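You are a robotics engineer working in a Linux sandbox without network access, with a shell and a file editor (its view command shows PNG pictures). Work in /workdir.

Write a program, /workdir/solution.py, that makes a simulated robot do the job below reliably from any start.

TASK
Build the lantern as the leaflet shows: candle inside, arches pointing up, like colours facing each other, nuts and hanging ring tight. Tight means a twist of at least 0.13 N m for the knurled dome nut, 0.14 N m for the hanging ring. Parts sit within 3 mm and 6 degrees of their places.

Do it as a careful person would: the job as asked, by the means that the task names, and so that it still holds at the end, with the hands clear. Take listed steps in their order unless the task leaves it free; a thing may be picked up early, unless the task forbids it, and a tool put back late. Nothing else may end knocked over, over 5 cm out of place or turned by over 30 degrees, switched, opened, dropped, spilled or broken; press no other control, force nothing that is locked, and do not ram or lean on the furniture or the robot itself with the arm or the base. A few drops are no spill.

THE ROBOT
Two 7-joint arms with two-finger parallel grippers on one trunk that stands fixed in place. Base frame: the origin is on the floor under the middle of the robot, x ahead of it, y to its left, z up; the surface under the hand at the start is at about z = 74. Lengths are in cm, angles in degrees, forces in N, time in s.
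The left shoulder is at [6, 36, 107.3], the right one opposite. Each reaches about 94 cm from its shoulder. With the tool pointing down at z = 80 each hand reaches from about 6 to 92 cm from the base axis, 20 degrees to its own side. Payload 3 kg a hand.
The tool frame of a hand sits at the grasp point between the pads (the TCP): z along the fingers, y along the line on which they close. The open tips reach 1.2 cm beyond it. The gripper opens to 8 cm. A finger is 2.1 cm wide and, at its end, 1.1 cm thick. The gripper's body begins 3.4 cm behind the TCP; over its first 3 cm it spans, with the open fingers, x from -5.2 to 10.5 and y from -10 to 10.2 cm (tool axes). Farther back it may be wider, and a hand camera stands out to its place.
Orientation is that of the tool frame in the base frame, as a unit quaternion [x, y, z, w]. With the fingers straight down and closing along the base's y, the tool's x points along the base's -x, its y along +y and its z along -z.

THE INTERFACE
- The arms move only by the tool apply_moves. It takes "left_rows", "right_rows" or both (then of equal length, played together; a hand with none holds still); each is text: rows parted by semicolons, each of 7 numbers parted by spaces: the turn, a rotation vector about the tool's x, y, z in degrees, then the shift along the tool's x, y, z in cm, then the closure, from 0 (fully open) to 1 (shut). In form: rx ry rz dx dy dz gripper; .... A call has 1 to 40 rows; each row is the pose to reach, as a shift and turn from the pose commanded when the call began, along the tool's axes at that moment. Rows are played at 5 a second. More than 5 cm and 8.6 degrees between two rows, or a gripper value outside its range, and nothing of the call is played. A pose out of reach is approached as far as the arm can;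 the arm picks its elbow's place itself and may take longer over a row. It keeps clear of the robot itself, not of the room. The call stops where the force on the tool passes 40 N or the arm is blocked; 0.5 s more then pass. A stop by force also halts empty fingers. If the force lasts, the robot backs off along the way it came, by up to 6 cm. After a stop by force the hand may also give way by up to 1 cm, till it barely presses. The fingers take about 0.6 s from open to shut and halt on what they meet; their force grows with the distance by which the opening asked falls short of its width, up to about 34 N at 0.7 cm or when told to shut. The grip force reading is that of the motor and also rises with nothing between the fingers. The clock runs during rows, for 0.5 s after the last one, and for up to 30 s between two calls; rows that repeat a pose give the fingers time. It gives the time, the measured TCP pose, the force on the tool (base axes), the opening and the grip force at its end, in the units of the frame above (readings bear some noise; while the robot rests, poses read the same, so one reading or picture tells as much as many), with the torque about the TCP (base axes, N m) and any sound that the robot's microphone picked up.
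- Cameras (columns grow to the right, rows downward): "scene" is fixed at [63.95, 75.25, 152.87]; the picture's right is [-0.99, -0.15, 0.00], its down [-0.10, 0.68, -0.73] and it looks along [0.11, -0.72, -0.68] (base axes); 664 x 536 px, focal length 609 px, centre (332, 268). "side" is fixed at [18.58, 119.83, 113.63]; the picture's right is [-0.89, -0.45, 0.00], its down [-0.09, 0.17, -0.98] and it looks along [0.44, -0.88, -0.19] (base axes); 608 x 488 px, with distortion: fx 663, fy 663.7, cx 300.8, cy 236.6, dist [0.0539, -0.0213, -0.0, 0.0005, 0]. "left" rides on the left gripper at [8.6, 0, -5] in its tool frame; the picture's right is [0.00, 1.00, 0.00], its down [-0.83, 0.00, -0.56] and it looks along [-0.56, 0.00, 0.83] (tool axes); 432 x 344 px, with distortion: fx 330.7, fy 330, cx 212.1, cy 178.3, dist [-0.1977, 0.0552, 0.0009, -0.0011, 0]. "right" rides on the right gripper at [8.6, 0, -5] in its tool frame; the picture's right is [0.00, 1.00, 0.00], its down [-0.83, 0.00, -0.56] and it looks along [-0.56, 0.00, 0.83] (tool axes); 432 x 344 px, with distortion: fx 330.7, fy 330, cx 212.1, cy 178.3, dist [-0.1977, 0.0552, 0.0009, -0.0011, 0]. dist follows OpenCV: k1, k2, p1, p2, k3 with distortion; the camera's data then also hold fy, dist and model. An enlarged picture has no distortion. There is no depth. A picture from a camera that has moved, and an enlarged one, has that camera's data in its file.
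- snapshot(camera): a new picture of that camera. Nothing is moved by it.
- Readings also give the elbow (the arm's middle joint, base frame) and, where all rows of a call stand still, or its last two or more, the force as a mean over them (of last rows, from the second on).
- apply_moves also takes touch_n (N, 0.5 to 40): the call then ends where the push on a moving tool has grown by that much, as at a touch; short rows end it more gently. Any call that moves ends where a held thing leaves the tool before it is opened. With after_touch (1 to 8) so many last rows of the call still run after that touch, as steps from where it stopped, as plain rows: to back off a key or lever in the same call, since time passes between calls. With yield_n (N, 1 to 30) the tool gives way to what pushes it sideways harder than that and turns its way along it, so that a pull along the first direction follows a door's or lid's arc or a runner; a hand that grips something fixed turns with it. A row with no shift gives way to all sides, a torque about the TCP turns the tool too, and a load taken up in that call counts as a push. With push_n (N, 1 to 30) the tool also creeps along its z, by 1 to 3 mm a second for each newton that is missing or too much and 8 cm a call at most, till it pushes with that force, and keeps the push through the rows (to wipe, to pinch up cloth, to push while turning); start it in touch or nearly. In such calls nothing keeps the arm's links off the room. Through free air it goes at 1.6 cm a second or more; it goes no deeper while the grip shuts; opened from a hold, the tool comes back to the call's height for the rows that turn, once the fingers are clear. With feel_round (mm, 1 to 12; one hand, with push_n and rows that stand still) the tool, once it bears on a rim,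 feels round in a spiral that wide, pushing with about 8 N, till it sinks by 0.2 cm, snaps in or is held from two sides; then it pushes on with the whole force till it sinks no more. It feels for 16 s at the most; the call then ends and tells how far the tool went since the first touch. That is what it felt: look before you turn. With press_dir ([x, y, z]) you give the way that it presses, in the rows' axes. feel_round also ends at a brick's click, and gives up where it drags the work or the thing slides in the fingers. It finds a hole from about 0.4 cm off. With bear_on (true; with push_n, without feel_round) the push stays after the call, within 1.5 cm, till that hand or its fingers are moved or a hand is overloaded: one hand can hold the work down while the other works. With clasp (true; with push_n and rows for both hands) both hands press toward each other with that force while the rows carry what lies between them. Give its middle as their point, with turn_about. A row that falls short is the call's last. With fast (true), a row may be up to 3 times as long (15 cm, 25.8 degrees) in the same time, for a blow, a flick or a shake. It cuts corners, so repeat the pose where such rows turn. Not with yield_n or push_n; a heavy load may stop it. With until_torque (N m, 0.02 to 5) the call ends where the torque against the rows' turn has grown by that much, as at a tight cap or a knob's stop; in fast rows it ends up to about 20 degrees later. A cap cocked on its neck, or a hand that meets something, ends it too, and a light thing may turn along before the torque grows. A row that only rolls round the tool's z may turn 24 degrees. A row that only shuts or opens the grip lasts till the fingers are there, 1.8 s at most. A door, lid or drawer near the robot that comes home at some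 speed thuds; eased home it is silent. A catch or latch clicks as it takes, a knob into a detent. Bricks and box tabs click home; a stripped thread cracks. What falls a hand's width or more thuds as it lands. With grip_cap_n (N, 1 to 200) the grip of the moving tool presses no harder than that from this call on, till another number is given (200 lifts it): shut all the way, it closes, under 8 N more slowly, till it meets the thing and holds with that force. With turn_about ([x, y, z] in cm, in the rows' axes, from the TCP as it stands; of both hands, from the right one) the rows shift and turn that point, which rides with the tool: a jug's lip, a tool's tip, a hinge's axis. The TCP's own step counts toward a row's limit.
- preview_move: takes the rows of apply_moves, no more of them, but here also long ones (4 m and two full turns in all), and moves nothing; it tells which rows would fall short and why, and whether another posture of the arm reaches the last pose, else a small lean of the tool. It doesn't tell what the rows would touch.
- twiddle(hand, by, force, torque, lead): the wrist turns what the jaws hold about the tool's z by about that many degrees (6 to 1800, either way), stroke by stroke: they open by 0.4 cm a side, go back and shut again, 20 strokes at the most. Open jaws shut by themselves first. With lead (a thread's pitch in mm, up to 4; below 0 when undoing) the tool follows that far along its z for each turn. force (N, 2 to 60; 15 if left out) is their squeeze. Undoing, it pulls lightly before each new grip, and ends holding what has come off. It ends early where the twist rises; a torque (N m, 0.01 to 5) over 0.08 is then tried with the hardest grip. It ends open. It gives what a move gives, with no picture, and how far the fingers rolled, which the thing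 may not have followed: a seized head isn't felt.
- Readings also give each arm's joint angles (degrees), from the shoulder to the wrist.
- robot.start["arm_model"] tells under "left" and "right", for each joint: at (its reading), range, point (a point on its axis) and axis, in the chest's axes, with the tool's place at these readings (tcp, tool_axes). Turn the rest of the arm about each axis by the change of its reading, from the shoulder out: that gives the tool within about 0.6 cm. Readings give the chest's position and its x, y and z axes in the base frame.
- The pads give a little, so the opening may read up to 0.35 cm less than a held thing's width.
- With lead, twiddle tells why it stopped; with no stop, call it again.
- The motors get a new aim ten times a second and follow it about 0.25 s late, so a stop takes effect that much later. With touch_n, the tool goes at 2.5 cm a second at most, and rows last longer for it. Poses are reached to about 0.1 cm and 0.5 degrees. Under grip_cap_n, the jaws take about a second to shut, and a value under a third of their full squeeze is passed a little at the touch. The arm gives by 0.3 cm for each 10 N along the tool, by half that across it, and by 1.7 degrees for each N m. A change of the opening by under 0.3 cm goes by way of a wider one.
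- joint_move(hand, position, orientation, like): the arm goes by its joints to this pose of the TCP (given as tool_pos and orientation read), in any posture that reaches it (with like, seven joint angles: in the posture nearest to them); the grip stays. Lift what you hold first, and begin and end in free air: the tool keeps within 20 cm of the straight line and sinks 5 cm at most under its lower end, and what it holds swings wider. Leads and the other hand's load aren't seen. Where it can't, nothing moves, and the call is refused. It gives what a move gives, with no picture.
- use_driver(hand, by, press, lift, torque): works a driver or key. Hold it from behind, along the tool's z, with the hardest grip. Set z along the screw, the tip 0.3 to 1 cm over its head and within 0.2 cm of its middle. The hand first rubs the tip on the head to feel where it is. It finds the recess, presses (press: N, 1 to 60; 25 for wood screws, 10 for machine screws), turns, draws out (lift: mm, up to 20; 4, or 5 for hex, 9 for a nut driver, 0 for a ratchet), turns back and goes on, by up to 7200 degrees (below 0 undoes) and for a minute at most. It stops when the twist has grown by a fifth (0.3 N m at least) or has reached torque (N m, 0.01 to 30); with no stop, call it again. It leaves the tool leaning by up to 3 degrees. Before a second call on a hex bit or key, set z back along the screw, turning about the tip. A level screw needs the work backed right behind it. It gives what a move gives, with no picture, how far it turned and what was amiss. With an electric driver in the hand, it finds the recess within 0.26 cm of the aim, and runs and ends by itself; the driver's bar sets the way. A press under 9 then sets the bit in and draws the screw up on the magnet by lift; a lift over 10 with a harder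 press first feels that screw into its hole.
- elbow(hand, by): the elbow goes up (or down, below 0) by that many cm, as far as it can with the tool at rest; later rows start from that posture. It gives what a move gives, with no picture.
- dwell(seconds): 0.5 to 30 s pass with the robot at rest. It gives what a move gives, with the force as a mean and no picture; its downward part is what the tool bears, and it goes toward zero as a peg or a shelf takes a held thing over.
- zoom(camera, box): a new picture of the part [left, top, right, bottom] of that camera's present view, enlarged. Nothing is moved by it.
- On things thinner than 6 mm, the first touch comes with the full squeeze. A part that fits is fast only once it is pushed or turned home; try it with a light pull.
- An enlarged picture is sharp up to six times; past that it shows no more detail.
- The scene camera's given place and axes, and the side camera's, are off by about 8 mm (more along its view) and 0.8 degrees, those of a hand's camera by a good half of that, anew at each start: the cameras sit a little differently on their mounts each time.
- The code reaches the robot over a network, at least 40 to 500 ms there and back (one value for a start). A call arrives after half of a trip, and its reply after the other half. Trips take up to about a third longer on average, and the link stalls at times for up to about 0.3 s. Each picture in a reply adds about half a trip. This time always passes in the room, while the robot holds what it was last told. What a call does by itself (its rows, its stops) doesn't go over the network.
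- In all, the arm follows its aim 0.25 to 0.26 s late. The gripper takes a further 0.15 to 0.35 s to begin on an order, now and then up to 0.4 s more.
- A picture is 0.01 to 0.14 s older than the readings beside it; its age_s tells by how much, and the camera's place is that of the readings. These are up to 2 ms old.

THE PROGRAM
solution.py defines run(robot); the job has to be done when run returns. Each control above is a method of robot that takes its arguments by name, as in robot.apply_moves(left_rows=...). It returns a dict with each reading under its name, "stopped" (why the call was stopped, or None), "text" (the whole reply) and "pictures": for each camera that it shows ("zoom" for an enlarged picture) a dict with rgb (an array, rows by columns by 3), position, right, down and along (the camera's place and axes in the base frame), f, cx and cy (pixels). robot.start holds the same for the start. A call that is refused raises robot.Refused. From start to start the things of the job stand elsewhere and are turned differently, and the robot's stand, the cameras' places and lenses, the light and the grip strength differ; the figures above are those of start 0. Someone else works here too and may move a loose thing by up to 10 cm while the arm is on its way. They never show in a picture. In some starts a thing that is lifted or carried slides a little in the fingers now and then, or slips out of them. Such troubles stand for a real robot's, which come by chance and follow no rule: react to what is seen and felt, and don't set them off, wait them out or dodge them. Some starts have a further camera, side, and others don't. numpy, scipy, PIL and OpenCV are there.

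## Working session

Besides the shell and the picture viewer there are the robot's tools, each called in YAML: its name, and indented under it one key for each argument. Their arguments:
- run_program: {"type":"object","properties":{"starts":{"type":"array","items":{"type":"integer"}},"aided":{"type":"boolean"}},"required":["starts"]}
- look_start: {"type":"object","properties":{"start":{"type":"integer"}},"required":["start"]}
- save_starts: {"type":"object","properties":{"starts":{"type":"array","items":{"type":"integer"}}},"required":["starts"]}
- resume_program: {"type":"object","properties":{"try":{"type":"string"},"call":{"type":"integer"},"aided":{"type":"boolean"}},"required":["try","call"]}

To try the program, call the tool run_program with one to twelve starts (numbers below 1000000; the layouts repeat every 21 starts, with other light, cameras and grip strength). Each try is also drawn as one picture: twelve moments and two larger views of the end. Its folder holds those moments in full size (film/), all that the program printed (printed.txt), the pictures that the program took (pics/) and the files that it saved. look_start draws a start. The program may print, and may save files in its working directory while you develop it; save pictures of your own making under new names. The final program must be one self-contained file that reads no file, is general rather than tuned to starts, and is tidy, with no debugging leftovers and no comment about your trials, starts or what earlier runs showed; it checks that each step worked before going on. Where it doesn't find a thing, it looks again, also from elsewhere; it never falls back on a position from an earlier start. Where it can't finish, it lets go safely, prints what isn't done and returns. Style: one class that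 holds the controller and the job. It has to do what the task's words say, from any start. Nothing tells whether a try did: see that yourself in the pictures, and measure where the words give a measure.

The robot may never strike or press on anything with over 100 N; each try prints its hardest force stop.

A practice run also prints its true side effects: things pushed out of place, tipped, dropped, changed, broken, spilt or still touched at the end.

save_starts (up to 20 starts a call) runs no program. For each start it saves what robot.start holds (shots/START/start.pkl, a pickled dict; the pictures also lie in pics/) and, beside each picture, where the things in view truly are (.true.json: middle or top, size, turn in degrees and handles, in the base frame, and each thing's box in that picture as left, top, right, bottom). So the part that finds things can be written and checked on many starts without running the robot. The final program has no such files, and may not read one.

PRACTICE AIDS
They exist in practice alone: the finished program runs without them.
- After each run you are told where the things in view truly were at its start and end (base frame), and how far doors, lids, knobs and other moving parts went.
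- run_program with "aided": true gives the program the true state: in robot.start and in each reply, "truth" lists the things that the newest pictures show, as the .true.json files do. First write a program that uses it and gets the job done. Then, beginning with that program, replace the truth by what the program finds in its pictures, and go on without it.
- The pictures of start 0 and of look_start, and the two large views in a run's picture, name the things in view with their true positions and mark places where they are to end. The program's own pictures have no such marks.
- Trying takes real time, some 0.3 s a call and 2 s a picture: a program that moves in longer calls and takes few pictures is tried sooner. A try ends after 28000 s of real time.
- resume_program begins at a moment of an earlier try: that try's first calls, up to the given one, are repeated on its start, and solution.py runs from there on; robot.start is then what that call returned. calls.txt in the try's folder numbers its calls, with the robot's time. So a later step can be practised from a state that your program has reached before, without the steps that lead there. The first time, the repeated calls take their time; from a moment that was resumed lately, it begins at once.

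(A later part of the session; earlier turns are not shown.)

```bash
cd /workdir; cat src/a_*.py src/b_*.py src/c_*.py
```

```text
"""Builds the lantern with two arms, guided by their hand cameras and by touch.

Lengths are in cm, angles in degrees. A pose is [x, y, z, yaw, lean x, lean y]: a turn about
the vertical and then a lean that swings the lower end towards (lean x, lean y). A hand's pose
is that of its grasp point, a thing's pose that of the middle of its foot.
"""
from functools import lru_cache
from itertools import chain, islice, product
from types import SimpleNamespace

import cv2
import numpy as np
from numpy.linalg import inv, norm
from scipy.ndimage import gaussian_filter1d
from scipy.optimize import least_squares
from scipy.spatial.transform import Rotation

TABLE = 74.0
SIDE = {"left": 1, "right": -1}
OTHER = {"left": "right", "right": "left"}
DOWN = np.diag([-1.0, 1.0, -1.0])  # the tool's axes at yaw 0 without lean


# ---------------------------------------------------------------- poses

def along(yaw):
    return np.array([np.cos(np.radians(yaw)), np.sin(np.radians(yaw))])


def heading(vector):
    return float(np.degrees(np.arctan2(vector[1], vector[0])))


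def wrap(angle, period=360):
    return (angle + period / 2) % period - period / 2


def make_pose(xy, z, yaw=0.0, lean=(0.0, 0.0)):
    return np.array([xy[0], xy[1], z, yaw, lean[0], lean[1]], float)


def at_height(pose, z):
    return make_pose(pose, z, pose[3], pose[4:])


def attitude(pose):
    c, s = along(pose[3])
    tilt = cv2.Rodrigues(np.radians([pose[5], -pose[4], 0.0]))[0]
    return tilt @ [[c, -s, 0], [s, c, 0], [0, 0, 1]]


def frame(pose):
    matrix = np.eye(4)
    matrix[:3, :3], matrix[:3, 3] = attitude(pose), pose[:3]
    return matrix


def pose_of(matrix, yaw_near):
    down = -matrix[:3, 2]
    lean = np.degrees(np.arccos(np.clip(-down[2], -1, 1))) * along(heading(down))
    yaw = heading(attitude(make_pose((0, 0), 0, 0, lean)).T @ matrix[:3, 0])
    return make_pose(matrix[:2, 3], matrix[2, 3], yaw_near + wrap(yaw - yaw_near), lean)


def compose(outer, inner):
    """The pose that `inner`, given relative to `outer`, has in the room."""
    return pose_of(frame(outer) @ frame(inner), outer[3] + inner[3])


def relative(outer, pose):
    return pose_of(inv(frame(outer)) @ frame(pose), pose[3] - outer[3])


def invert(pose):
    return relative(pose, np.zeros(6))


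def to_room(points, pose):
    return pose[:3] + points @ attitude(pose).T


def to_own(points, pose):
    return (points - pose[:3]) @ attitude(pose)


def backed(pose, distance):
    """The pose moved up along its own axis."""
    return np.r_[to_room(np.array([0, 0, distance]), pose), pose[3:]]


def fallen(pose):
    return norm(pose[4:]) > 2


def lying(pose):
    return norm(pose[4:]) > 25


# ---------------------------------------------------------------- the things
# A thing has a kind, a pose and parts: things that sit on it, with poses relative to it.
# Its solids are rows of [x, y, half length, half width, rounding, bottom, top].
# Its outline is an array of [point, tangent] pairs on the edges that show from a given eye.

PLATE, PILLAR, ROD_TIP, STUD_TIP = 1.6, 10.5, 13.3, 17.1  # heights in the lantern
RODS = [np.array(xy) for xy in ((4.2, 4.2), (-4.2, 4.2), (-4.2, -4.2), (4.2, -4.2))]
PEGS = (-7.8, -2.6, 2.6, 7.8)
SLOTS = (-7.2, -2.4, 2.4, 7.2)


def kind_of(solids, period=0, core=None, width=None, grip=None, squeeze=200, rests=(0,)):
    """period: the turn after which it looks the same, 0 if round. core: radius and height of a
    disc that it covers. width, grip, squeeze: across the fingers, their height on it, their force.
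    rests: the leans at which it can rest on the table."""
    return SimpleNamespace(solids=np.array(solids, float), period=period, core=core,
                           width=width, grip=grip, squeeze=squeeze, rests=rests)


KINDS = {
    "base": kind_of([[0, 0, 5.76, 5.76, 0, 0, PLATE]]
                    + [[*rod, 0, 0, 0.22, 0, ROD_TIP] for rod in RODS], 90, (4.0, PLATE)),
    "roof": kind_of([[0, 0, 5.57, 5.57, 0, 0, 0.3], [0, 0, 0, 0, 2.9, 0, 2.6],
                     [0, 0, 0, 0, 1.2, 0, 5.0]], 90, (4.0, 0.3), 2.4, 3.9),
    "pillar board": kind_of([[0, 0, 11.0, 3.05, 0, 0, 1.4]]
                            + [[x, 0, 0, 0, 0.25, 0, 11.0] for x in PEGS], 180, (2.0, 1.4)),
    "panel rack": kind_of([[0, 0, 4.35, 9.55, 0, 0, 0.8], [0, 0, 4.35, 8.3, 0, 0, 3.0]],
                          180, (3.0, 0.8)),
    "cup": kind_of([[0, 0, 0, 0, 2.1, 0, 2.05]], 0, (1.2, 2.0), 4.2, 2.65, 14, (0, 83, 180)),
    "candle": kind_of([[0, 0, 0, 0, 1.35, 0, 5.0]], 0, (0.8, 5.0), 2.7, 5.0, 16, (0, 90)),
    "ring": kind_of([[0, 0, 0.7, 0, 1.08, 0, 4.6]], 180, (0.2, 1.2), 0.56, 3.5, 200, (0, 104)),
    "nut": kind_of([[0, 0, 0, 0, 0.9, 0, 2.0]], 0, (0.3, 1.2), 1.8, 1.45, 200, (0, 88)),
    "pillar": kind_of([[0, 0, 0.9, 0.9, 0, 0, PILLAR]], 90, None, 1.8, 9.0, 200, (0, 90)),
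    "panel": kind_of([[0, 0, 3.65, 0.15, 0, 0, 10.4]], 180, None, 0.3, 9.0, 200, (90,)),
    "rod": kind_of([[0, 0, 0, 0, 0.22, 0, ROD_TIP]], 0, None, 0.43, 11.3),
}


def thing_of(kind, pose=np.zeros(6), parts=(), red=None):
    """home, seat: where it was taken from, and where in the lantern it is meant to go.
    jaw: the opening that frees it. fast: False while it is loose on its thread."""
    return SimpleNamespace(identity=object(), kind=kind, pose=pose, parts=list(parts), red=red,
                           home=None, seat=None, jaw=None, fast=True)


def solids(thing):
    rows = [KINDS[thing.kind].solids]
    for part in thing.parts:
        own = solids(part) + [*part.pose[:2], 0, 0, 0, part.pose[2], part.pose[2]]
        rows.append(own[:, [0, 1, 3, 2, 4, 5, 6]] if abs(wrap(part.pose[3], 180)) > 45 else own)
    return np.vstack(rows)


def extent(thing):
    first = KINDS[thing.kind].solids[0]
    return norm(first[2:4]) + first[4]


def height_of(thing):
    return solids(thing)[:, 6].max()


def middle_of(thing, pose):
    return backed(pose, height_of(thing) / 2)[:3]


def on_seat(thing, pose, seat):
    """Whether a measured pose is that of a seat. The pillars hide where a panel ends."""
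    error = relative(seat, pose)
    return norm(error[:3] * [0.3 if thing.kind == "panel" else 1, 1, 1]) < 0.3 and norm(error[4:]) < 4


def line(start, end, count):
    way = np.subtract(end, start)
    edges = np.empty((count, 2, 3))
    edges[:, 0] = start + way * (np.arange(count)[:, None] + 0.5) / count
    edges[:, 1] = way / norm(way)
    return edges


def arc(centre, radius, count, middle=0.0, half=180.0):
    c, s = along(middle + half * ((2 * np.arange(count) + 1) / count - 1))
    return np.stack([centre + radius * np.c_[c, s, 0 * c], np.c_[-s, c, 0 * c]], 1)


def flanks(xy, radius, low, high, eye, count):
    """The two sides of an upright cylinder, unless it is seen from nearly straight above."""
    offset = eye[:2] - xy
    if norm(offset) < radius + 0.1 * (eye[2] - high):
        return np.zeros((0, 2, 3))
    half = np.degrees(np.arccos(min(1.0, radius / norm(offset))))
    feet = [xy + radius * along(heading(offset) + side * half) for side in (1, -1)]
    return np.vstack([line([*foot, low], [*foot, high], count) for foot in feet])


def rim(radius, z, eye, count, facing):
    """The end of a cylinder: all of it if it faces the eye, else its near side."""
    return arc([0, 0, z], radius, *((count,) if facing else (count // 2, heading(eye), 60)))


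def dome(centre, radius, eye, count):
    """The outline of the upper part of a ball."""
    way = (eye - centre) / norm(eye - centre)
    side = np.append(along(heading(way) - 90), 0)
    c, s = along(np.linspace(20, 160, count))[:, :, None]
    up = np.cross(side, way)
    return np.stack([centre + radius * (c * side + s * up), c * up - s * side], 1)


def oblong(half_x, half_y, z, count, corner):
    x, y = half_x - corner, half_y - corner
    return np.vstack([line([s * half_x, -y, z], [s * half_x, y, z], count) for s in (1, -1)]
                     + [line([-x, s * half_y, z], [x, s * half_y, z], count) for s in (1, -1)])


def placed(edges, pose):
    edges = edges @ attitude(pose).T
    edges[:, 0] += pose[:3]
    return edges


def fourfold(edges):
    return np.vstack([placed(edges, make_pose((0, 0), 0, 90 * k)) for k in range(4)])


PILLAR_TOP = fourfold(np.vstack(
    [line([0.9, 0.3 * s, PILLAR], [0.9, 0.8 * s, PILLAR], 4) for s in (1, -1)]
    + [line([0.55, 0.215 * s, PILLAR], [0.85, 0.215 * s, PILLAR], 2) for s in (1, -1)]
    + [line([0.495, -0.15, PILLAR], [0.495, 0.15, PILLAR], 2)]))
PILLAR_SIDES = fourfold(np.vstack(
    [line([0.9, y, 0.3], [0.9, y, PILLAR - 0.3], 12) for y in (0.9, 0.215, -0.215)]
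    + [line([0.9, 0.3 * s, 0], [0.9, 0.8 * s, 0], 7) for s in (1, -1)]))
PANEL_TOP = np.vstack([line([-3.5, 0.15 * s, 10.4], [3.5, 0.15 * s, 10.4], 14) for s in (1, -1)]
                      + [line([3.65 * s, -0.08, 10.4], [3.65 * s, 0.08, 10.4], 4) for s in (1, -1)])
PANEL_ENDS = np.vstack([line([x, y, 0.5], [x, y, 10.1], 20)
                        for x, y in product((3.65, -3.65), (0.15, -0.15))]
                       + [line([x, -0.08, 0.05], [x, 0.08, 0.05], 6) for x in (3.6, -3.6)])


ARCH = [(0, 9.05), (1.7, 7.0), (2.0, 6.0), (2.0, 1.5), (0, 1.5)]
PANEL_FACE = np.vstack([line([s * x0, 0.16, z0], [s * x1, 0.16, z1], count) for s in (1, -1)
                        for (x0, z0), (x1, z1), count in zip(ARCH, ARCH[1:], (10, 2, 6, 6))]
                       + [line([-3.5, 0.15, 0], [3.5, 0.15, 0], 14)])


def own_edges(kind, eye, whole):
    """The edges of a kind; without `whole` just those that show where it stands among others."""
    middle, below = np.zeros(2), eye[2] < 0
    if kind == "base":
        return ([oblong(5.76, 5.76, PLATE, 24, 1.0), arc([0, 0, 2.0], 2.25, 16)]
                + [flanks(rod, 0.216, 4.0, 12.0, eye, 9) for rod in RODS]
                + [flanks(rod, 0.216, 12.5, 13.1, eye, 3) for rod in RODS])
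    if kind == "roof":
        return [oblong(5.57, 5.57, 0.3, 24, 0.8), fourfold(arc([*RODS[0], 0.3], 0.305, 10 * whole))]
    if kind == "pillar board":
        return [oblong(11.0, 3.05, 1.4, 45, 0.2)]
    if kind == "panel rack":
        return [oblong(4.35, 9.55, 0.8, 24, 0.2)]
    if kind == "cup":
        return [rim(2.085, 2.06, eye, 48, eye[2] > 2), rim(1.82, 0.05, eye, 40 * whole, below)]
    if kind == "candle":
        return [rim(1.34, 4.98, eye, 32, eye[2] > 5), rim(1.34, 0.03, eye, 32 * whole, below),
                flanks(middle, 1.34, 0.4 if whole else 2.4, 4.7, eye, 12 if whole else 8),
                flanks(middle, 0.07, 5.1, 5.6, eye, 5 * whole)]
    if kind == "pillar":
        return [PILLAR_TOP, PILLAR_SIDES][:1 + whole]
    if kind == "panel":
        face_on = whole and abs(eye[1]) > 0.3 * norm(eye - [0, 0, 5])
        return [PANEL_TOP, PANEL_ENDS, PANEL_FACE * [1, np.sign(eye[1]), 1]][:1 + whole + face_on]
    if kind == "nut":
        return [dome(np.array([0, 0, 1.02]), 0.87, eye, 16), rim(0.87, 1.08, eye, 24, False),
                flanks(middle, 0.87, 0.15, 1.0, eye, 6), rim(0.8, 0.03, eye, 24 * whole, below)]
    c, s = along(np.linspace(-40, 220, 22))  # the ring: both outlines of its hoop, and its foot
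    points, tangents = np.c_[1.49 * c, 0 * c, 2.81 + 1.49 * s], np.c_[-s, 0 * c, c]
    normals = np.cross(tangents, points - eye)
    normals *= 0.28 / norm(normals, axis=1, keepdims=True)
    return [np.stack([points + side * normals, tangents], 1) for side in (1, -1)] + [
        rim(1.08, 0.05, eye, 28, below)]


@lru_cache
def hull(kind):
    """Points all over the surface of a kind."""
    eyes = [np.append(99 * along(yaw), 2) for yaw in range(0, 360, 45)]
    points = np.vstack([edges for eye in eyes for edges in own_edges(kind, eye, True)])[:, 0]
    return points[np.unique(np.rint(points / 0.4), axis=0, return_index=True)[1]]


def resting(thing, lean, turn, roll=0):
    """The pose of a thing that touches the ground at a lean, from the spot under its middle."""
    pose = make_pose((0, 0), 0, turn + 90 + roll, lean * along(turn))
    if lean:
        pose[:3] = -np.append(middle_of(thing, pose)[:2], to_room(hull(thing.kind), pose)[:, 2].min())
    return pose


def postures(thing, propped=False):
    """The ways in which a thing may rest on the table, or lean on other things."""
    shape, poses = KINDS[thing.kind], []
    for lean in range(0, 91 if thing.kind == "pillar" else 181, 15) if propped else shape.rests:
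        if lean % 180:
            turns = np.linspace(0, 360, int(4 + (22 if propped else 44) * along(lean)[1]), endpoint=False)
            rolls = range(0, (propped and shape.period) or 1, 15 if thing.kind == "panel" else 45)
        else:
            turns, rolls = np.arange(0, shape.period or 1, min(15, 40 / extent(thing))), [0]
        poses += [resting(thing, lean, turn, roll) for turn, roll in product(turns, rolls)]
    return np.array(poses)


def unhidden(points, eye, rows):
    """Which points none of the box-shaped solids hides from the eye."""
    rows = rows[rows[:, 4] == 0]
    low = np.c_[rows[:, :2] - rows[:, 2:4], rows[:, 5]] + 0.06
    high = np.c_[rows[:, :2] + rows[:, 2:4], rows[:, 6]] - 0.06
    shares = (np.stack([low, high])[:, None] - points[:, None]) / (eye - points + 1e-9)[:, None]
    enter, leave = shares.min(0).max(2), shares.max(0).min(2)
    return ~((enter < leave) & (leave > 0)).any(1)


def outline(thing, eye, whole=False):
    edges = own_edges(thing.kind, eye, whole)
    edges += [placed(np.vstack(own_edges(part.kind, eye, False)), part.pose)
              for part in thing.parts if part.kind in ("pillar", "panel", "roof")]
    edges = np.vstack(edges)
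    return edges[unhidden(edges[:, 0], eye, solids(thing))]


# ---------------------------------------------------------------- finding things in pictures
# A view holds a picture and its camera. A mount is the error of a hand camera's given place:
# a shift and a turn in its own axes, and a change of height.

def camera_of(view, mount=None):
    mount = view.mount if mount is None else mount
    eye = view.eye + view.axes @ mount[:3] + view.up * mount[6]
    return eye, view.axes @ cv2.Rodrigues(np.radians(mount[3:6]))[0]


def project(view, points, mount=None):
    eye, axes = camera_of(view, mount)
    local = (points - eye) @ axes
    return local[..., :2] / np.maximum(local[..., 2:], 1.0) * view.f + view.centre


def in_picture(view, pixels):
    return ((pixels > 3) & (pixels < np.array(view.rgb.shape[1::-1]) - 4)).all(-1)


def sample(image, pixels):
    pixels = pixels.astype(np.float32)
    return cv2.remap(image, pixels[..., 0], pixels[..., 1], cv2.INTER_LINEAR,
                     borderMode=cv2.BORDER_REPLICATE)


def pixels_per_cm(view, point):
    return view.f / norm(point[:3] - view.eye)


def seen_outline(view, thing, pose):
    """The edges of a thing at a pose that neither it nor the view's other things hide."""
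    eye = camera_of(view)[0]
    edges = outline(thing, to_own(eye, pose), view.whole)
    for other in view.others:
        points = to_own(to_room(edges[:, 0], pose), other.pose)
        edges = edges[unhidden(points, to_own(eye, other.pose), solids(other))]
    return edges


def grid(xs, ys, z):
    return np.stack(np.meshgrid(xs, ys, [z], indexing="ij"), -1).reshape(-1, 3)


def edge_field(view, blur):
    """Per pixel the gradient's direction, doubled and at most 1 long, and a 1 for being there."""
    if blur not in view.fields:
        smooth = cv2.GaussianBlur(view.rgb, (0, 0), blur)
        gradient = cv2.Sobel(smooth, -1, 1, 0) + 1j * cv2.Sobel(smooth, -1, 0, 1)
        field = (gradient ** 2).sum(2) / ((abs(gradient) ** 2).sum(2) + (110 / (blur + 1)) ** 2)
        view.fields[blur] = np.dstack([field.real, field.imag, np.ones(field.shape)]).astype("f4")
    return view.fields[blur]


def scan(views, thing, places, poses, step, stride=1):
    """How well the pictures' edges suit a thing in each of the poses from each of the places."""
    middle = places.mean(0)
    total, count = np.zeros((2, len(poses), len(places)), "f4")
    for view in views:
        field = edge_field(view, max(0.5, round(1.2 * step * pixels_per_cm(view, middle)) / 2))
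        eye, axes = camera_of(view)
        shifts = ((places - middle) @ axes).astype("f4").T[:, :, None]
        for k, pose in enumerate(poses + np.r_[middle, 0, 0, 0]):
            edges = outline(thing, to_own(eye, pose), view.whole)[::stride]
            points, tangents = placed(edges, pose).transpose(1, 0, 2)
            way = np.diff(project(view, np.stack([points, points + 0.01 * tangents])), axis=0)[0] @ [1, 1j]
            across = -way / (way.conj() + 1e-12)
            x, y, z = shifts + ((points - eye) @ axes).astype("f4").T[:, None]
            scale, (cx, cy) = float(view.f) / np.maximum(z, 1), view.centre.astype("f4")
            values = cv2.remap(field, x * scale + cx, y * scale + cy, cv2.INTER_LINEAR)
            total[k] += values[..., 0] @ across.real + values[..., 1] @ across.imag
            count[k] += values[..., 2].sum(1)
    return total / np.maximum(count, 0.7 * len(points) * max(1, len(views) - 1))


def upright(yaws):
    return np.array([make_pose((0, 0), 0, yaw) for yaw in yaws])


def trace(view, edges, reach, mount=None):
    """Looks across each edge for the picture's own: where it is, its normal, whether found."""
    pixels = project(view, edges[:, 0], mount)
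    way = project(view, edges[:, 0] + 0.01 * edges[:, 1], mount) - pixels
    way /= norm(way, axis=1, keepdims=True) + 1e-12
    normal = way[:, ::-1] * [-1, 1]
    steps = np.arange(-reach - 2, reach + 2.01, 0.5)
    across = pixels[:, None] + steps[:, None] * normal[:, None]
    profile = np.mean([sample(view.rgb, across + k * way[:, None]) for k in range(-2, 3)], 0)
    slope = norm(gaussian_filter1d(profile, 1.4, axis=1, order=1), axis=2)
    peaks = (slope >= np.roll(slope, 1, 1)) & (slope >= np.roll(slope, -1, 1)) & (abs(steps) <= reach)
    weight = slope * peaks * np.exp(-0.5 * (steps / reach) ** 2)
    best = np.clip(weight.argmax(1), 1, len(steps) - 2)
    before, top, after = (slope[np.arange(len(best)), best + k] for k in (-1, 0, 1))
    shift = steps[best] + 0.25 * (before - after) / np.minimum(before - 2 * top + after, -1e-6)
    found = (weight.max(1) > 1.2) & in_picture(view, pixels)
    return pixels + shift[:, None] * normal, normal, found


def fit(views, thing, guess, spread, reach=0.25, landmarks=()):
    """Moves the outline onto the pictures' edges. `spread` is how far each value of the pose may
    be off. With landmarks, pairs of a view and known edges, the camera's mount is fitted too.
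    Gives the pose, the share of the outline that was found, and the mount."""
    spread = np.r_[spread, np.array([0.3, 0.3, 1.0, 0.4, 0.4, 0.4, 0.15]) * bool(landmarks)]
    free = spread > 0
    prior = np.r_[guess, views[0].mount]
    state = prior.copy()
    pose, mount = state[:6], state[6:] if landmarks else None

    def misfit(values):
        state[free] = prior[free] + values * spread[free]
        return np.concatenate([
            ((project(view, to_room(edges[:, 0], place), mount) - pixels) * normal).sum(1)[found]
            for (view, edges, place), (pixels, normal, found) in zip(outlines, traces)])

    def softened(values):
        errors = misfit(values) / softness
        return np.r_[softness * np.sign(errors) * np.sqrt(np.log1p(errors ** 2)), 2 * values]

    values = np.zeros(free.sum())
    for share in (1.0, 0.7, 0.45, 0.3, 0.2, 0.1):
        outlines = [(view, seen_outline(view, thing, pose), pose) for view in views]
        outlines = [entry for entry in outlines if len(entry[1])]
        if not outlines:
            return pose, 0.0, mount
        outlines += [(view, edges, np.zeros(6)) for view, edges in landmarks]
        scale = max(pixels_per_cm(view, middle_of(thing, pose)) for view in views)
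        pixels = max(2.0, round(share * reach * scale), round(8 * share) * bool(landmarks))
        traces = [trace(view, placed(edges, place), pixels, mount) for view, edges, place in outlines]
        softness = max(pixels / 6, 0.35)
        values = least_squares(softened, values, ftol=1e-4, max_nfev=20).x
        errors = misfit(values)
    shown = sum(in_picture(view, project(view, to_room(edges[:, 0], place))).sum()
                for view, edges, place in outlines)
    least = 0.4 * sum(len(outline(thing, to_own(view.eye, pose), view.whole)) for view in views)
    return pose, (abs(errors) < max(1.0, 0.03 * scale)).sum() / max(shown, least), mount


def search(views, thing, pose, radius, turn):
    """Looks for a thing round a pose. Gives the pose found and the share of its outline seen."""
    for step in (0.3, 0.08):
        steps = np.arange(-radius, radius + step, step)
        places = pose[:3] + grid(steps, steps, 0)
        pitch = min(turn, 45 * step / extent(thing))
        yaws = pose[3] + (np.arange(-turn, turn + pitch, pitch) if turn else np.zeros(1))
        scores = scan(views, thing, places, upright(yaws), step)
        yaw, place = np.unravel_index(scores.argmax(), scores.shape)
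        pose = make_pose(places[place], pose[2], yaws[yaw])
        radius, turn = 0.4, min(turn, 1.5 * pitch)
    return fit(views, thing, pose, [1, 1, 0.3 * (len(views) == 2), 10 * bool(turn), 0, 0], 0.2)[:2]


def refine(views, thing, guess, reach):
    """As `fit`, for a thing that may have fallen over."""
    turn = 10 * bool(KINDS[thing.kind].period)
    if fallen(guess):
        guess, seen, _ = fit(views, thing, guess, [1, 1, 0.5, turn, 10, 10], reach)
        if fallen(guess):
            return guess, seen
    return fit(views, thing, make_pose(guess, guess[2], guess[3]), [1, 1, 0.2, turn, 0, 0], reach)[:2]


def likely_poses(views, thing, places, poses, step, count):
    """Poses, unlike each other, in which a thing at one of the places would suit the pictures."""
    patches = np.unique((places - places.min(0)) // 22, axis=0, return_inverse=True)[1].ravel()
    options, ends, chosen = [], [], []
    for patch in set(patches):
        part = places[patches == patch]
        scores = scan(views, thing, part, poses, step, 1 + 3 * (len(poses) > 200))
        options += zip(scores.max(1), poses + np.c_[part[scores.argmax(1)], 0 * poses[:, 3:]])
    marks = np.array([[0, 0, 0], [0, 0, height_of(thing)], [extent(thing), 0, 0]])
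    for _, pose in sorted(options, key=lambda option: -option[0]):
        own = to_room(marks[:2 + bool(KINDS[thing.kind].period)], pose)
        if all(norm(own - other) > 5 * step for other in ends):
            ends.append(own)
            chosen.append(pose)
        if len(chosen) == count:
            break
    return chosen
```

```bash
cd /workdir; cat src/d_*.py src/e_*.py
```

```text
def against_table(view):
    """How much warmer and how much brighter than the table each pixel is."""
    pixels = project(view, grid(np.arange(58, 90), np.arange(-45, 45), TABLE))
    table = np.median(sample(view.rgb, pixels[None, in_picture(view, pixels)])[0], 0)
    ratio = np.log((cv2.GaussianBlur(view.rgb, (0, 0), 0.7) + 8) / (table + 8))
    return ratio[..., 0] - ratio[..., 2], ratio.mean(2)


def leaflet_blocks(views):
    """The leaflet's sloping stand as a flight of blocks, from the large pale patch at the back."""
    places = grid(np.arange(80, 106, 0.5), np.arange(-60, 70, 3.0), TABLE)
    covered = np.zeros(len(places), bool)
    for view in views:
        pale = (against_table(view)[1] > 0.45) & (view.rgb.min(2) > 0.65 * view.rgb.max(2))
        mask = np.zeros(pale.shape, np.uint8)
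        for patch in cv2.findContours(pale.astype(np.uint8), cv2.RETR_EXTERNAL,
                                      cv2.CHAIN_APPROX_SIMPLE)[0]:
            if patch[:, 0, 1].min() == 0 and cv2.contourArea(patch) > 100:
                cv2.fillConvexPoly(mask, cv2.convexHull(patch), 1)
        pixels = project(view, places)
        covered |= (sample(mask, pixels[None])[0] > 0) & in_picture(view, pixels)
    rows = [[places[covered & (places[:, 1] == y), 0].min() + back + 10, y, 0, 10.3, 1.7, 0,
             TABLE + 1.5 * back + 4] for y in set(places[covered, 1]) for back in range(0, 18, 3)]
    return np.array(rows).reshape(-1, 7)


def unexplained(view, blocks):
    """The pixels that show neither the bare table nor one of the blocks."""
    warmth, brightness = against_table(view)
    mask = ((warmth > 0.3) | (brightness > 0.55)).astype(np.uint8)
    mask = cv2.morphologyEx(mask, cv2.MORPH_CLOSE, np.ones((3, 3), np.uint8))
    for x, y, yaw, half_x, half_y, rounding, top in blocks:
        ways = along(np.arange(22.5, 360, 45)).T
        border = np.sign(ways) * [half_x, half_y] + ways * (rounding + 0.4)
        corners = np.vstack([np.c_[border, np.full(8, z)] for z in (TABLE, top)])
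        pixels = project(view, to_room(corners, make_pose((x, y), 0, yaw)))
        cv2.fillConvexPoly(mask, cv2.convexHull(np.rint(pixels).astype(np.int32)), 0)
    return mask


def occupied(views, places, heights):
    """Over which places something other than the table shows in all views, at one of the heights."""
    points = places + np.array([[[0, 0, height]] for height in heights])
    covered, shown = np.ones(points.shape[:2], bool), 0
    for view in views:
        warmth, brightness = against_table(view)
        mask = cv2.dilate(((warmth > 0.2) | (brightness > 0.5)).astype(np.uint8), np.ones((7, 7)))
        pixels = project(view, points)
        inside = in_picture(view, pixels)
        covered[inside] &= mask[tuple(pixels[inside, ::-1].astype(int).T)] > 0
        shown = shown + inside
    return (covered & (shown > 1)).any(0)


def find(views, thing, count, taken):
    """The likeliest poses of such a thing on the table, outside the blocks in `taken`."""
    shape = KINDS[thing.kind]
    radius, height = shape.core
    step = 0.4 if radius >= 2 else 0.2
    places = grid(np.arange(55, 98, step), np.arange(-55, 60, step), TABLE)
    covered, alone = np.zeros((2, len(places)))
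    for view in views:
        mask, scale = unexplained(view, taken), pixels_per_cm(view, np.append(view.eye[:2], TABLE))
        span = np.arange(-int(scale * extent(thing)) - 12, int(scale * extent(thing)) + 13) / scale
        round_it = (abs(np.hypot(span, span[:, None]) - extent(thing) - 0.9) < 0.5).astype("f4")
        crowded = cv2.filter2D(mask.astype("f4"), -1, round_it / round_it.sum())
        pixels = project(view, places + [0, 0, height])
        inside = in_picture(view, pixels)
        at = tuple(pixels[inside, ::-1].astype(int).T)
        hit = cv2.distanceTransform(mask, cv2.DIST_L2, 5)[at] > radius * scale
        covered[inside] += hit
        alone[inside] += hit * (1 - crowded[at])
    alone = (alone / np.maximum(covered, 1))[covered > 0]
    places = places[covered > 0]
    yaws = np.arange(0, shape.period or 1, min(15, 30 / extent(thing)))
    patches = np.unique(places[:, :2] // 20, axis=0, return_inverse=True)[1].ravel()
    scores, best_yaws = np.zeros((2, len(places)))
    for patch in set(patches):
        part = patches == patch
        table = scan(views, thing, places[part], upright(yaws), step)
        scores[part], best_yaws[part] = table.max(0), yaws[table.argmax(0)]
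    scores *= alone ** (3 if thing.kind == "nut" else 0.7)  # the ring's foot looks like a nut
    results = []
    while len(results) < count and scores.max(initial=0) > 0.2:
        best = scores.argmax()
        results.append(make_pose(places[best], TABLE, best_yaws[best]))
        scores[norm(places - places[best], axis=1) < extent(thing) + 1.2] = 0
    return results


# ---------------------------------------------------------------- room and reach for the arms
# Blocks are the solids as they stand in the room: [x, y, yaw, half length, half width,
# rounding, top]. Hand and wrist are balls of [x, y, z, radius], the hand's in the tool's axes.

HAND = np.array([[0, -5.3, -8, 5.3], [0, 5.3, -8, 4.8], [0, 0, -8, 4.2], [0, -2.5, -7.6, 4.3],
                 [0, 2.5, -7.6, 4.3], [0, 8.4, -5.2, 1.9], [0, -8.4, -5.2, 1.9], [0, 0, -6, 2.7],
                 [0, 8.4, -9, 2.5], [-4, 0, -6, 1.9], [-4, 0, -8.5, 1.9], [9, 0, -7, 2.7],
                 [5.5, 0, -9.5, 1.8], [0, 0, -13, 5.5], [0, 0, -18, 5.2], [0, 0, -23, 5.5]])
FINGER = np.array([[0.5, 0.55, 0.65, 0.55], [-0.5, 0.55, 0.65, 0.55], [0, 0.6, -0.4, 1.0],
                   [0, 1.3, -2.3, 1.3]])
FULL_STRETCH = 71.4  # of upper arm and forearm, with a little in hand
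FLAT = ("pillar", "panel")
APPROACH = 2.5  # the last stretch to a fallen thing goes along the fingers


def blocks_of(thing, pose=None):
    pose = thing.pose if pose is None else pose
    if fallen(pose):
        points = to_room(hull(thing.kind), pose)
        return np.c_[points[:, :2], np.tile([0, 0, 0, 0.2], (len(points), 1)), points[:, 2]]
    rows = solids(thing)
    xy = pose[:2] + rows[:, :2] @ attitude(pose)[:2, :2].T
    return np.c_[xy, np.full(len(rows), pose[3]), rows[:, 2:5], pose[2] + rows[:, 6]]


def post(xy, radius, height):
    return np.array([[xy[0], xy[1], 0, 0, 0, radius, TABLE + height]])


def gaps(points, blocks):
    """How far each point lies beside each block, seen from above."""
    c, s = along(blocks[:, 2])
    x, y = points[:, :1] - blocks[:, 0], points[:, 1:2] - blocks[:, 1]
    return np.hypot(np.maximum(abs(c * x + s * y) - blocks[:, 3], 0),
                    np.maximum(abs(c * y - s * x) - blocks[:, 4], 0)) - blocks[:, 5]


def distances(points, blocks):
    beside, above = gaps(points, blocks), points[:, 2:3] - blocks[:, 6]
    return np.hypot(np.maximum(beside, 0), np.maximum(above, 0)).min(1, initial=99)


def shoulder(hand):
    return np.array([6, 36 * SIDE[hand], 107.3])


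def azimuth(hand, point):
    return heading(point[:2] - shoulder(hand)[:2])


def easy_yaw(hand, point):
    """The yaw at which the last joint is midway between its stops."""
    return azimuth(hand, point) - 45 * SIDE[hand]


def wrist(hand, pose):
    """Where the forearm ends, as seen from the shoulder."""
    up = attitude(pose)[:, 2]
    way = pose[:3] + 20.7 * up - shoulder(hand)
    across = way - (way @ up) * up
    return way - 8.8 * across / norm(across)


def roll_room(hand, pose):
    """How far the last joint is from the nearer of its stops."""
    return 164 - abs(pose[3] - easy_yaw(hand, pose))


def reachable(hand, pose):
    return norm(wrist(hand, pose)) < FULL_STRETCH and roll_room(hand, pose) > 22


def usable(hand, pose):
    """Whether the hand reaches a pose, and the carrying height above it."""
    return reachable(hand, pose) and reachable(hand, at_height(pose, TABLE + 25))


def tool_for(hand, pose, offset):
    """Where the tool must be for a thing held at `offset` to be at a pose."""
    matrix = frame(pose) @ inv(frame(offset))
    return pose_of(matrix, easy_yaw(hand, matrix[:3, 3]))


def lowest_tip(pose, jaw):
    tips = np.array([[x, y, -1.2] for x in (-1.05, 1.05) for y in (-jaw / 2 - 1.1, jaw / 2 + 1.1)])
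    return to_room(tips, pose)[:, 2].min()


def hand_balls(pose, jaw):
    fingers = FINGER + [0, jaw / 2, 0, 0]
    balls = np.vstack([fingers, fingers * [1, -1, 1, 1], HAND])
    balls[:, :3] = to_room(balls[:, :3] @ DOWN, pose)
    return balls


def room_between(balls, points, radii=0):
    return (norm(balls[:, None, :3] - points, axis=2) - balls[:, 3:] - radii).min()


def arm_balls(hand, pose, jaw):
    way = wrist(hand, pose)
    inward = np.append(along(heading(way) - 90 * SIDE[hand]), 0)
    bend = np.arccos(np.clip((way @ way + 39.3 ** 2 - 32.7 ** 2) / (2 * 39.3 * norm(way)), -1, 1))
    rise = np.arcsin(-way[2] / norm(way)) + bend
    back = np.append(-np.cos(rise) * along(heading(way)), np.sin(rise))
    arm = [[*(shoulder(hand) + way + a * back + b * inward), 5.3]
           for a, b in ((0, 0), (0, 4), (0, 8), (6, 3), (6, 7), (12, 5), (18, 2), (25, 0))]
    return np.vstack([hand_balls(pose, jaw), arm])


def clearance(hand, pose, jaw, blocks):
    """The room round the arm at a pose, and so also on its way straight down to it.
    The room beside the fingers counts double."""
    balls = arm_balls(hand, pose, jaw)
    room = distances(balls, blocks) - balls[:, 3]
    fingers = 2 * len(FINGER)
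    return min(2 * room[:fingers].min(), room[fingers:].min(),
               (balls[fingers:, 2] - balls[fingers:, 3]).min() - TABLE)


def opening(kind):
    return {"ring": 4.8, "roof": 4.6, "cup": 5.8}.get(kind, KINDS[kind].width + 1.6)


def grasp_of(hand, tool, pose, jaw, room, cost):
    """A way to grip a thing at a pose. The cost grows with lean, lack of room, and stretch."""
    cost += (norm(tool[4:]) / 6 - min(room, 2.5) - roll_room(hand, tool) / 200
             + max(0, norm(wrist(hand, tool)) - 68) / 2)
    return SimpleNamespace(hand=hand, tool=tool, offset=relative(tool, pose), jaw=jaw, cost=cost)


def surroundings(blocks, pose, floor):
    """The blocks near a pose. The finger tips may touch those that are no higher than a floor."""
    blocks = blocks[gaps(pose[None], blocks)[0] < 40]
    return blocks - np.outer(blocks[:, 6] < floor + 0.3, [0, 0, 0, 0, 0, 0, 0.6])


def grip_heights(kind):
    """A deep grip holds best; a tall thing can also be taken nearer its top."""
    return [KINDS[kind].grip + higher for higher in (0, 0.8)[:1 + (kind in FLAT)]]


def grasps(kind, pose, hands, blocks, leans):
    """The free ways to grip a standing thing, the best first.
    An upright hand takes the ring flat; a leaning one takes it as it can."""
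    blocks, options = surroundings(blocks, pose, pose[2]), []
    for hand, lean, grip in product(hands, leans, grip_heights(kind)):
        pitch = {"pillar": 90, "panel": 180, "roof": 45, "ring": 10 if lean else 180}.get(kind, 15)
        middle, (c, s) = easy_yaw(hand, pose), along(lean)
        for turn, sign in product(range(0, 360, pitch), (1, -1) if lean else (1,)):
            yaw = middle + wrap(pose[3] + turn - middle)
            askew = abs(wrap(turn, 180)) * (kind == "ring")
            height = max(grip - 0.3 * (askew > 25), 0.22 + 1.2 * c + 1.05 * s)
            tool = make_pose(pose, pose[2] + height, yaw, sign * lean * along(yaw))
            room = clearance(hand, tool, opening(kind), blocks) if usable(hand, tool) else 0
            if room > 0.8:
                cost = min(askew, 115 - askew) / 20 + 2 * (grip - KINDS[kind].grip)
                options.append(grasp_of(hand, tool, pose, opening(kind), room, cost))
    return sorted(options, key=lambda grasp: grasp.cost)


def pinches(kind, pose):
    """Where a fallen thing can be gripped, in its own axes: point, closing direction, width."""
    x, y, z = np.eye(3)
    if kind == "panel":
        return ([(height * z, x, 7.3) for height in (2.5, 4.5, 6.0)]
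                + [(height * z, y, 0.3) for height in (0.7, 9.7)]
                + [(side * x + height * z, y, 0.3) for side in (-2.95, 2.95) for height in (2.5, 5)])
    if kind == "pillar":
        return [(height * z, way, 1.8) for height in (3.0, 5.25, 9.8) for way in (x, y)]
    height, width = {"nut": (1.25, 1.8), "candle": (1.4, 2.7), "cup": (1.0, 4.2), "ring": (0.45, 2.2)}[kind]
    up = attitude(pose)[2]
    ways = [np.append(along(heading(up) + turn), 0) for turn in range(0, 180, 30)]
    return ([(height * z, way, width) for way in ways if abs(way @ up) < 0.2]
            + [(0.95 * z, z, 1.9)] * (kind == "nut"))


def approach_room(hand, tool, jaw, body, blocks):
    """The room round a hand that comes at a fallen thing, whose surface is `body`."""
    if not usable(hand, tool) or room_between(hand_balls(tool, jaw)[2 * len(FINGER):], body) < 0.5:
        return 0
    return min(clearance(hand, backed(tool, out), jaw, blocks) for out in (0, APPROACH))


def fallen_grasps(thing, hands, blocks):
    """The free ways to grip a thing that lies or leans, the best first."""
    body = to_room(hull(thing.kind), thing.pose)
    floor = floor_under(body)
    blocks, options = surroundings(blocks, thing.pose, floor), []
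    ends = [np.zeros(6)] + [make_pose((0, 0), PILLAR, 0, (180, 0))] * (thing.kind == "pillar")
    for pose in [compose(thing.pose, end) for end in ends] if thing.kind != "roof" else []:
        for (point, way, width), sign, turn, hand in product(
                pinches(thing.kind, pose), (1, -1), range(0, 360, 15), hands):
            own, jaw = np.eye(4), min(8, width + 1.6)
            first = np.eye(3)[0 if way[2] else 2]
            back = along(turn) @ [first, np.cross(way, first)]
            if attitude(pose)[2] @ back < 0.6:
                continue
            own[:3] = np.c_[np.cross(sign * way, back), sign * way, back, point]
            tool = tool_for(hand, pose, pose_of(inv(own), 0))
            tool[2] += max(0, floor + 0.05 - lowest_tip(tool, jaw))
            aside, _, depth = abs(to_own(to_room(point, pose), tool))
            room = approach_room(hand, tool, jaw, body, blocks) if aside < 0.8 and depth < 1.22 else 0
            if room > 0.4:
                options.append(grasp_of(hand, tool, pose, jaw, room, 2 * (width < 1)))
    return sorted(options, key=lambda grasp: grasp.cost)


def floor_under(body):
    return body[:, 2].min() if body[:, 2].min() > TABLE + 0.2 else TABLE


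def rough_holds(thing, hands, blocks):
    """Ways to take a fallen thing along anyhow, the best first: with the shut fingers pressed on
    a flat one, or with the fingers round another from any side."""
    body, flat = to_room(hull(thing.kind), thing.pose), thing.kind in FLAT
    floor = floor_under(body)
    blocks, options = surroundings(blocks, thing.pose, floor), []
    middle = middle_of(thing, thing.pose)
    points = to_room(np.array([[x, 0, z] for z in (1.5, 5.2, 8.9)
                               for x in (0, 2.3, -2.3)[:1 + 2 * (thing.kind == "panel")]]), thing.pose)
    for point, hand, turn, lean in product(points if flat else [middle], hands,
                                           range(-135, 136, 15), (0, 14, -14, 28, -28, 42, -42)):
        yaw = easy_yaw(hand, point) + turn
        tool = make_pose(point, point[2], yaw, lean * along(yaw))
        if flat:
            jaw = 0
            tool[:3] += [0, 0, KINDS[thing.kind].width / 2] + attitude(tool) @ [0.9 * np.sign(lean), 0, 1.2]
        else:
            across = to_own(body, tool)[:, 1]
            jaw = min(8, np.ptp(across) + 1.3)
            tool[:3] += attitude(tool)[:, 1] * (across.min() + across.max()) / 2
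            tool[2] += max(0, floor + 0.05 - lowest_tip(tool, jaw))
        room = approach_room(hand, tool, jaw, body, blocks)
        if room > 0.4:
            options.append(grasp_of(hand, tool, thing.pose, jaw, room, norm(point - middle) / 4))
    return sorted(options, key=lambda grasp: grasp.cost)


def meeting(giver, kind, offset, jaw):
    """The poses of both hands at which the other one takes a held thing by its top, or None."""
    taker, side, options = OTHER[giver], SIDE[giver], []
    for lean, yaw, grip in product((90, 60, 30), (-90, 0, 90), grip_heights(kind)):
        given = make_pose((58, 10 * side), TABLE + 30, yaw * side, (0, -lean * side))
        pose = compose(given, offset)
        aslant = max(0, -side * pose[5]) + abs(pose[4])
        for turn in range(0, 360, KINDS[kind].period or 15) if aslant < 35 else []:
            held = make_pose((0, 0), -grip, turn)
            taken = tool_for(taker, pose, held)
            others = hand_balls(taken, opening(kind) + 1)
            room = room_between(hand_balls(given, jaw), others[:, :3], others[:, 3])
            if room > 0.2 and reachable(taker, taken):
                cost = norm(taken[4:]) + lean / 2 + aslant - 20 * min(room, 2) + 10 * grip
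                options.append((cost - roll_room(taker, taken) / 10, given, held))
    return min(options, key=lambda option: option[0])[1:] if options else None


def rights(kind, grasp):
    """Whether a fallen thing in this grip can be set upright. A nut is too small to be passed on:
    the hand has to lean with it, which it can do less far towards its camera."""
    if kind == "nut":
        return -46 < grasp.offset[4] < 64 and abs(grasp.offset[5]) < 10
    return bool(meeting(grasp.hand, kind, grasp.offset, grasp.jaw))
```

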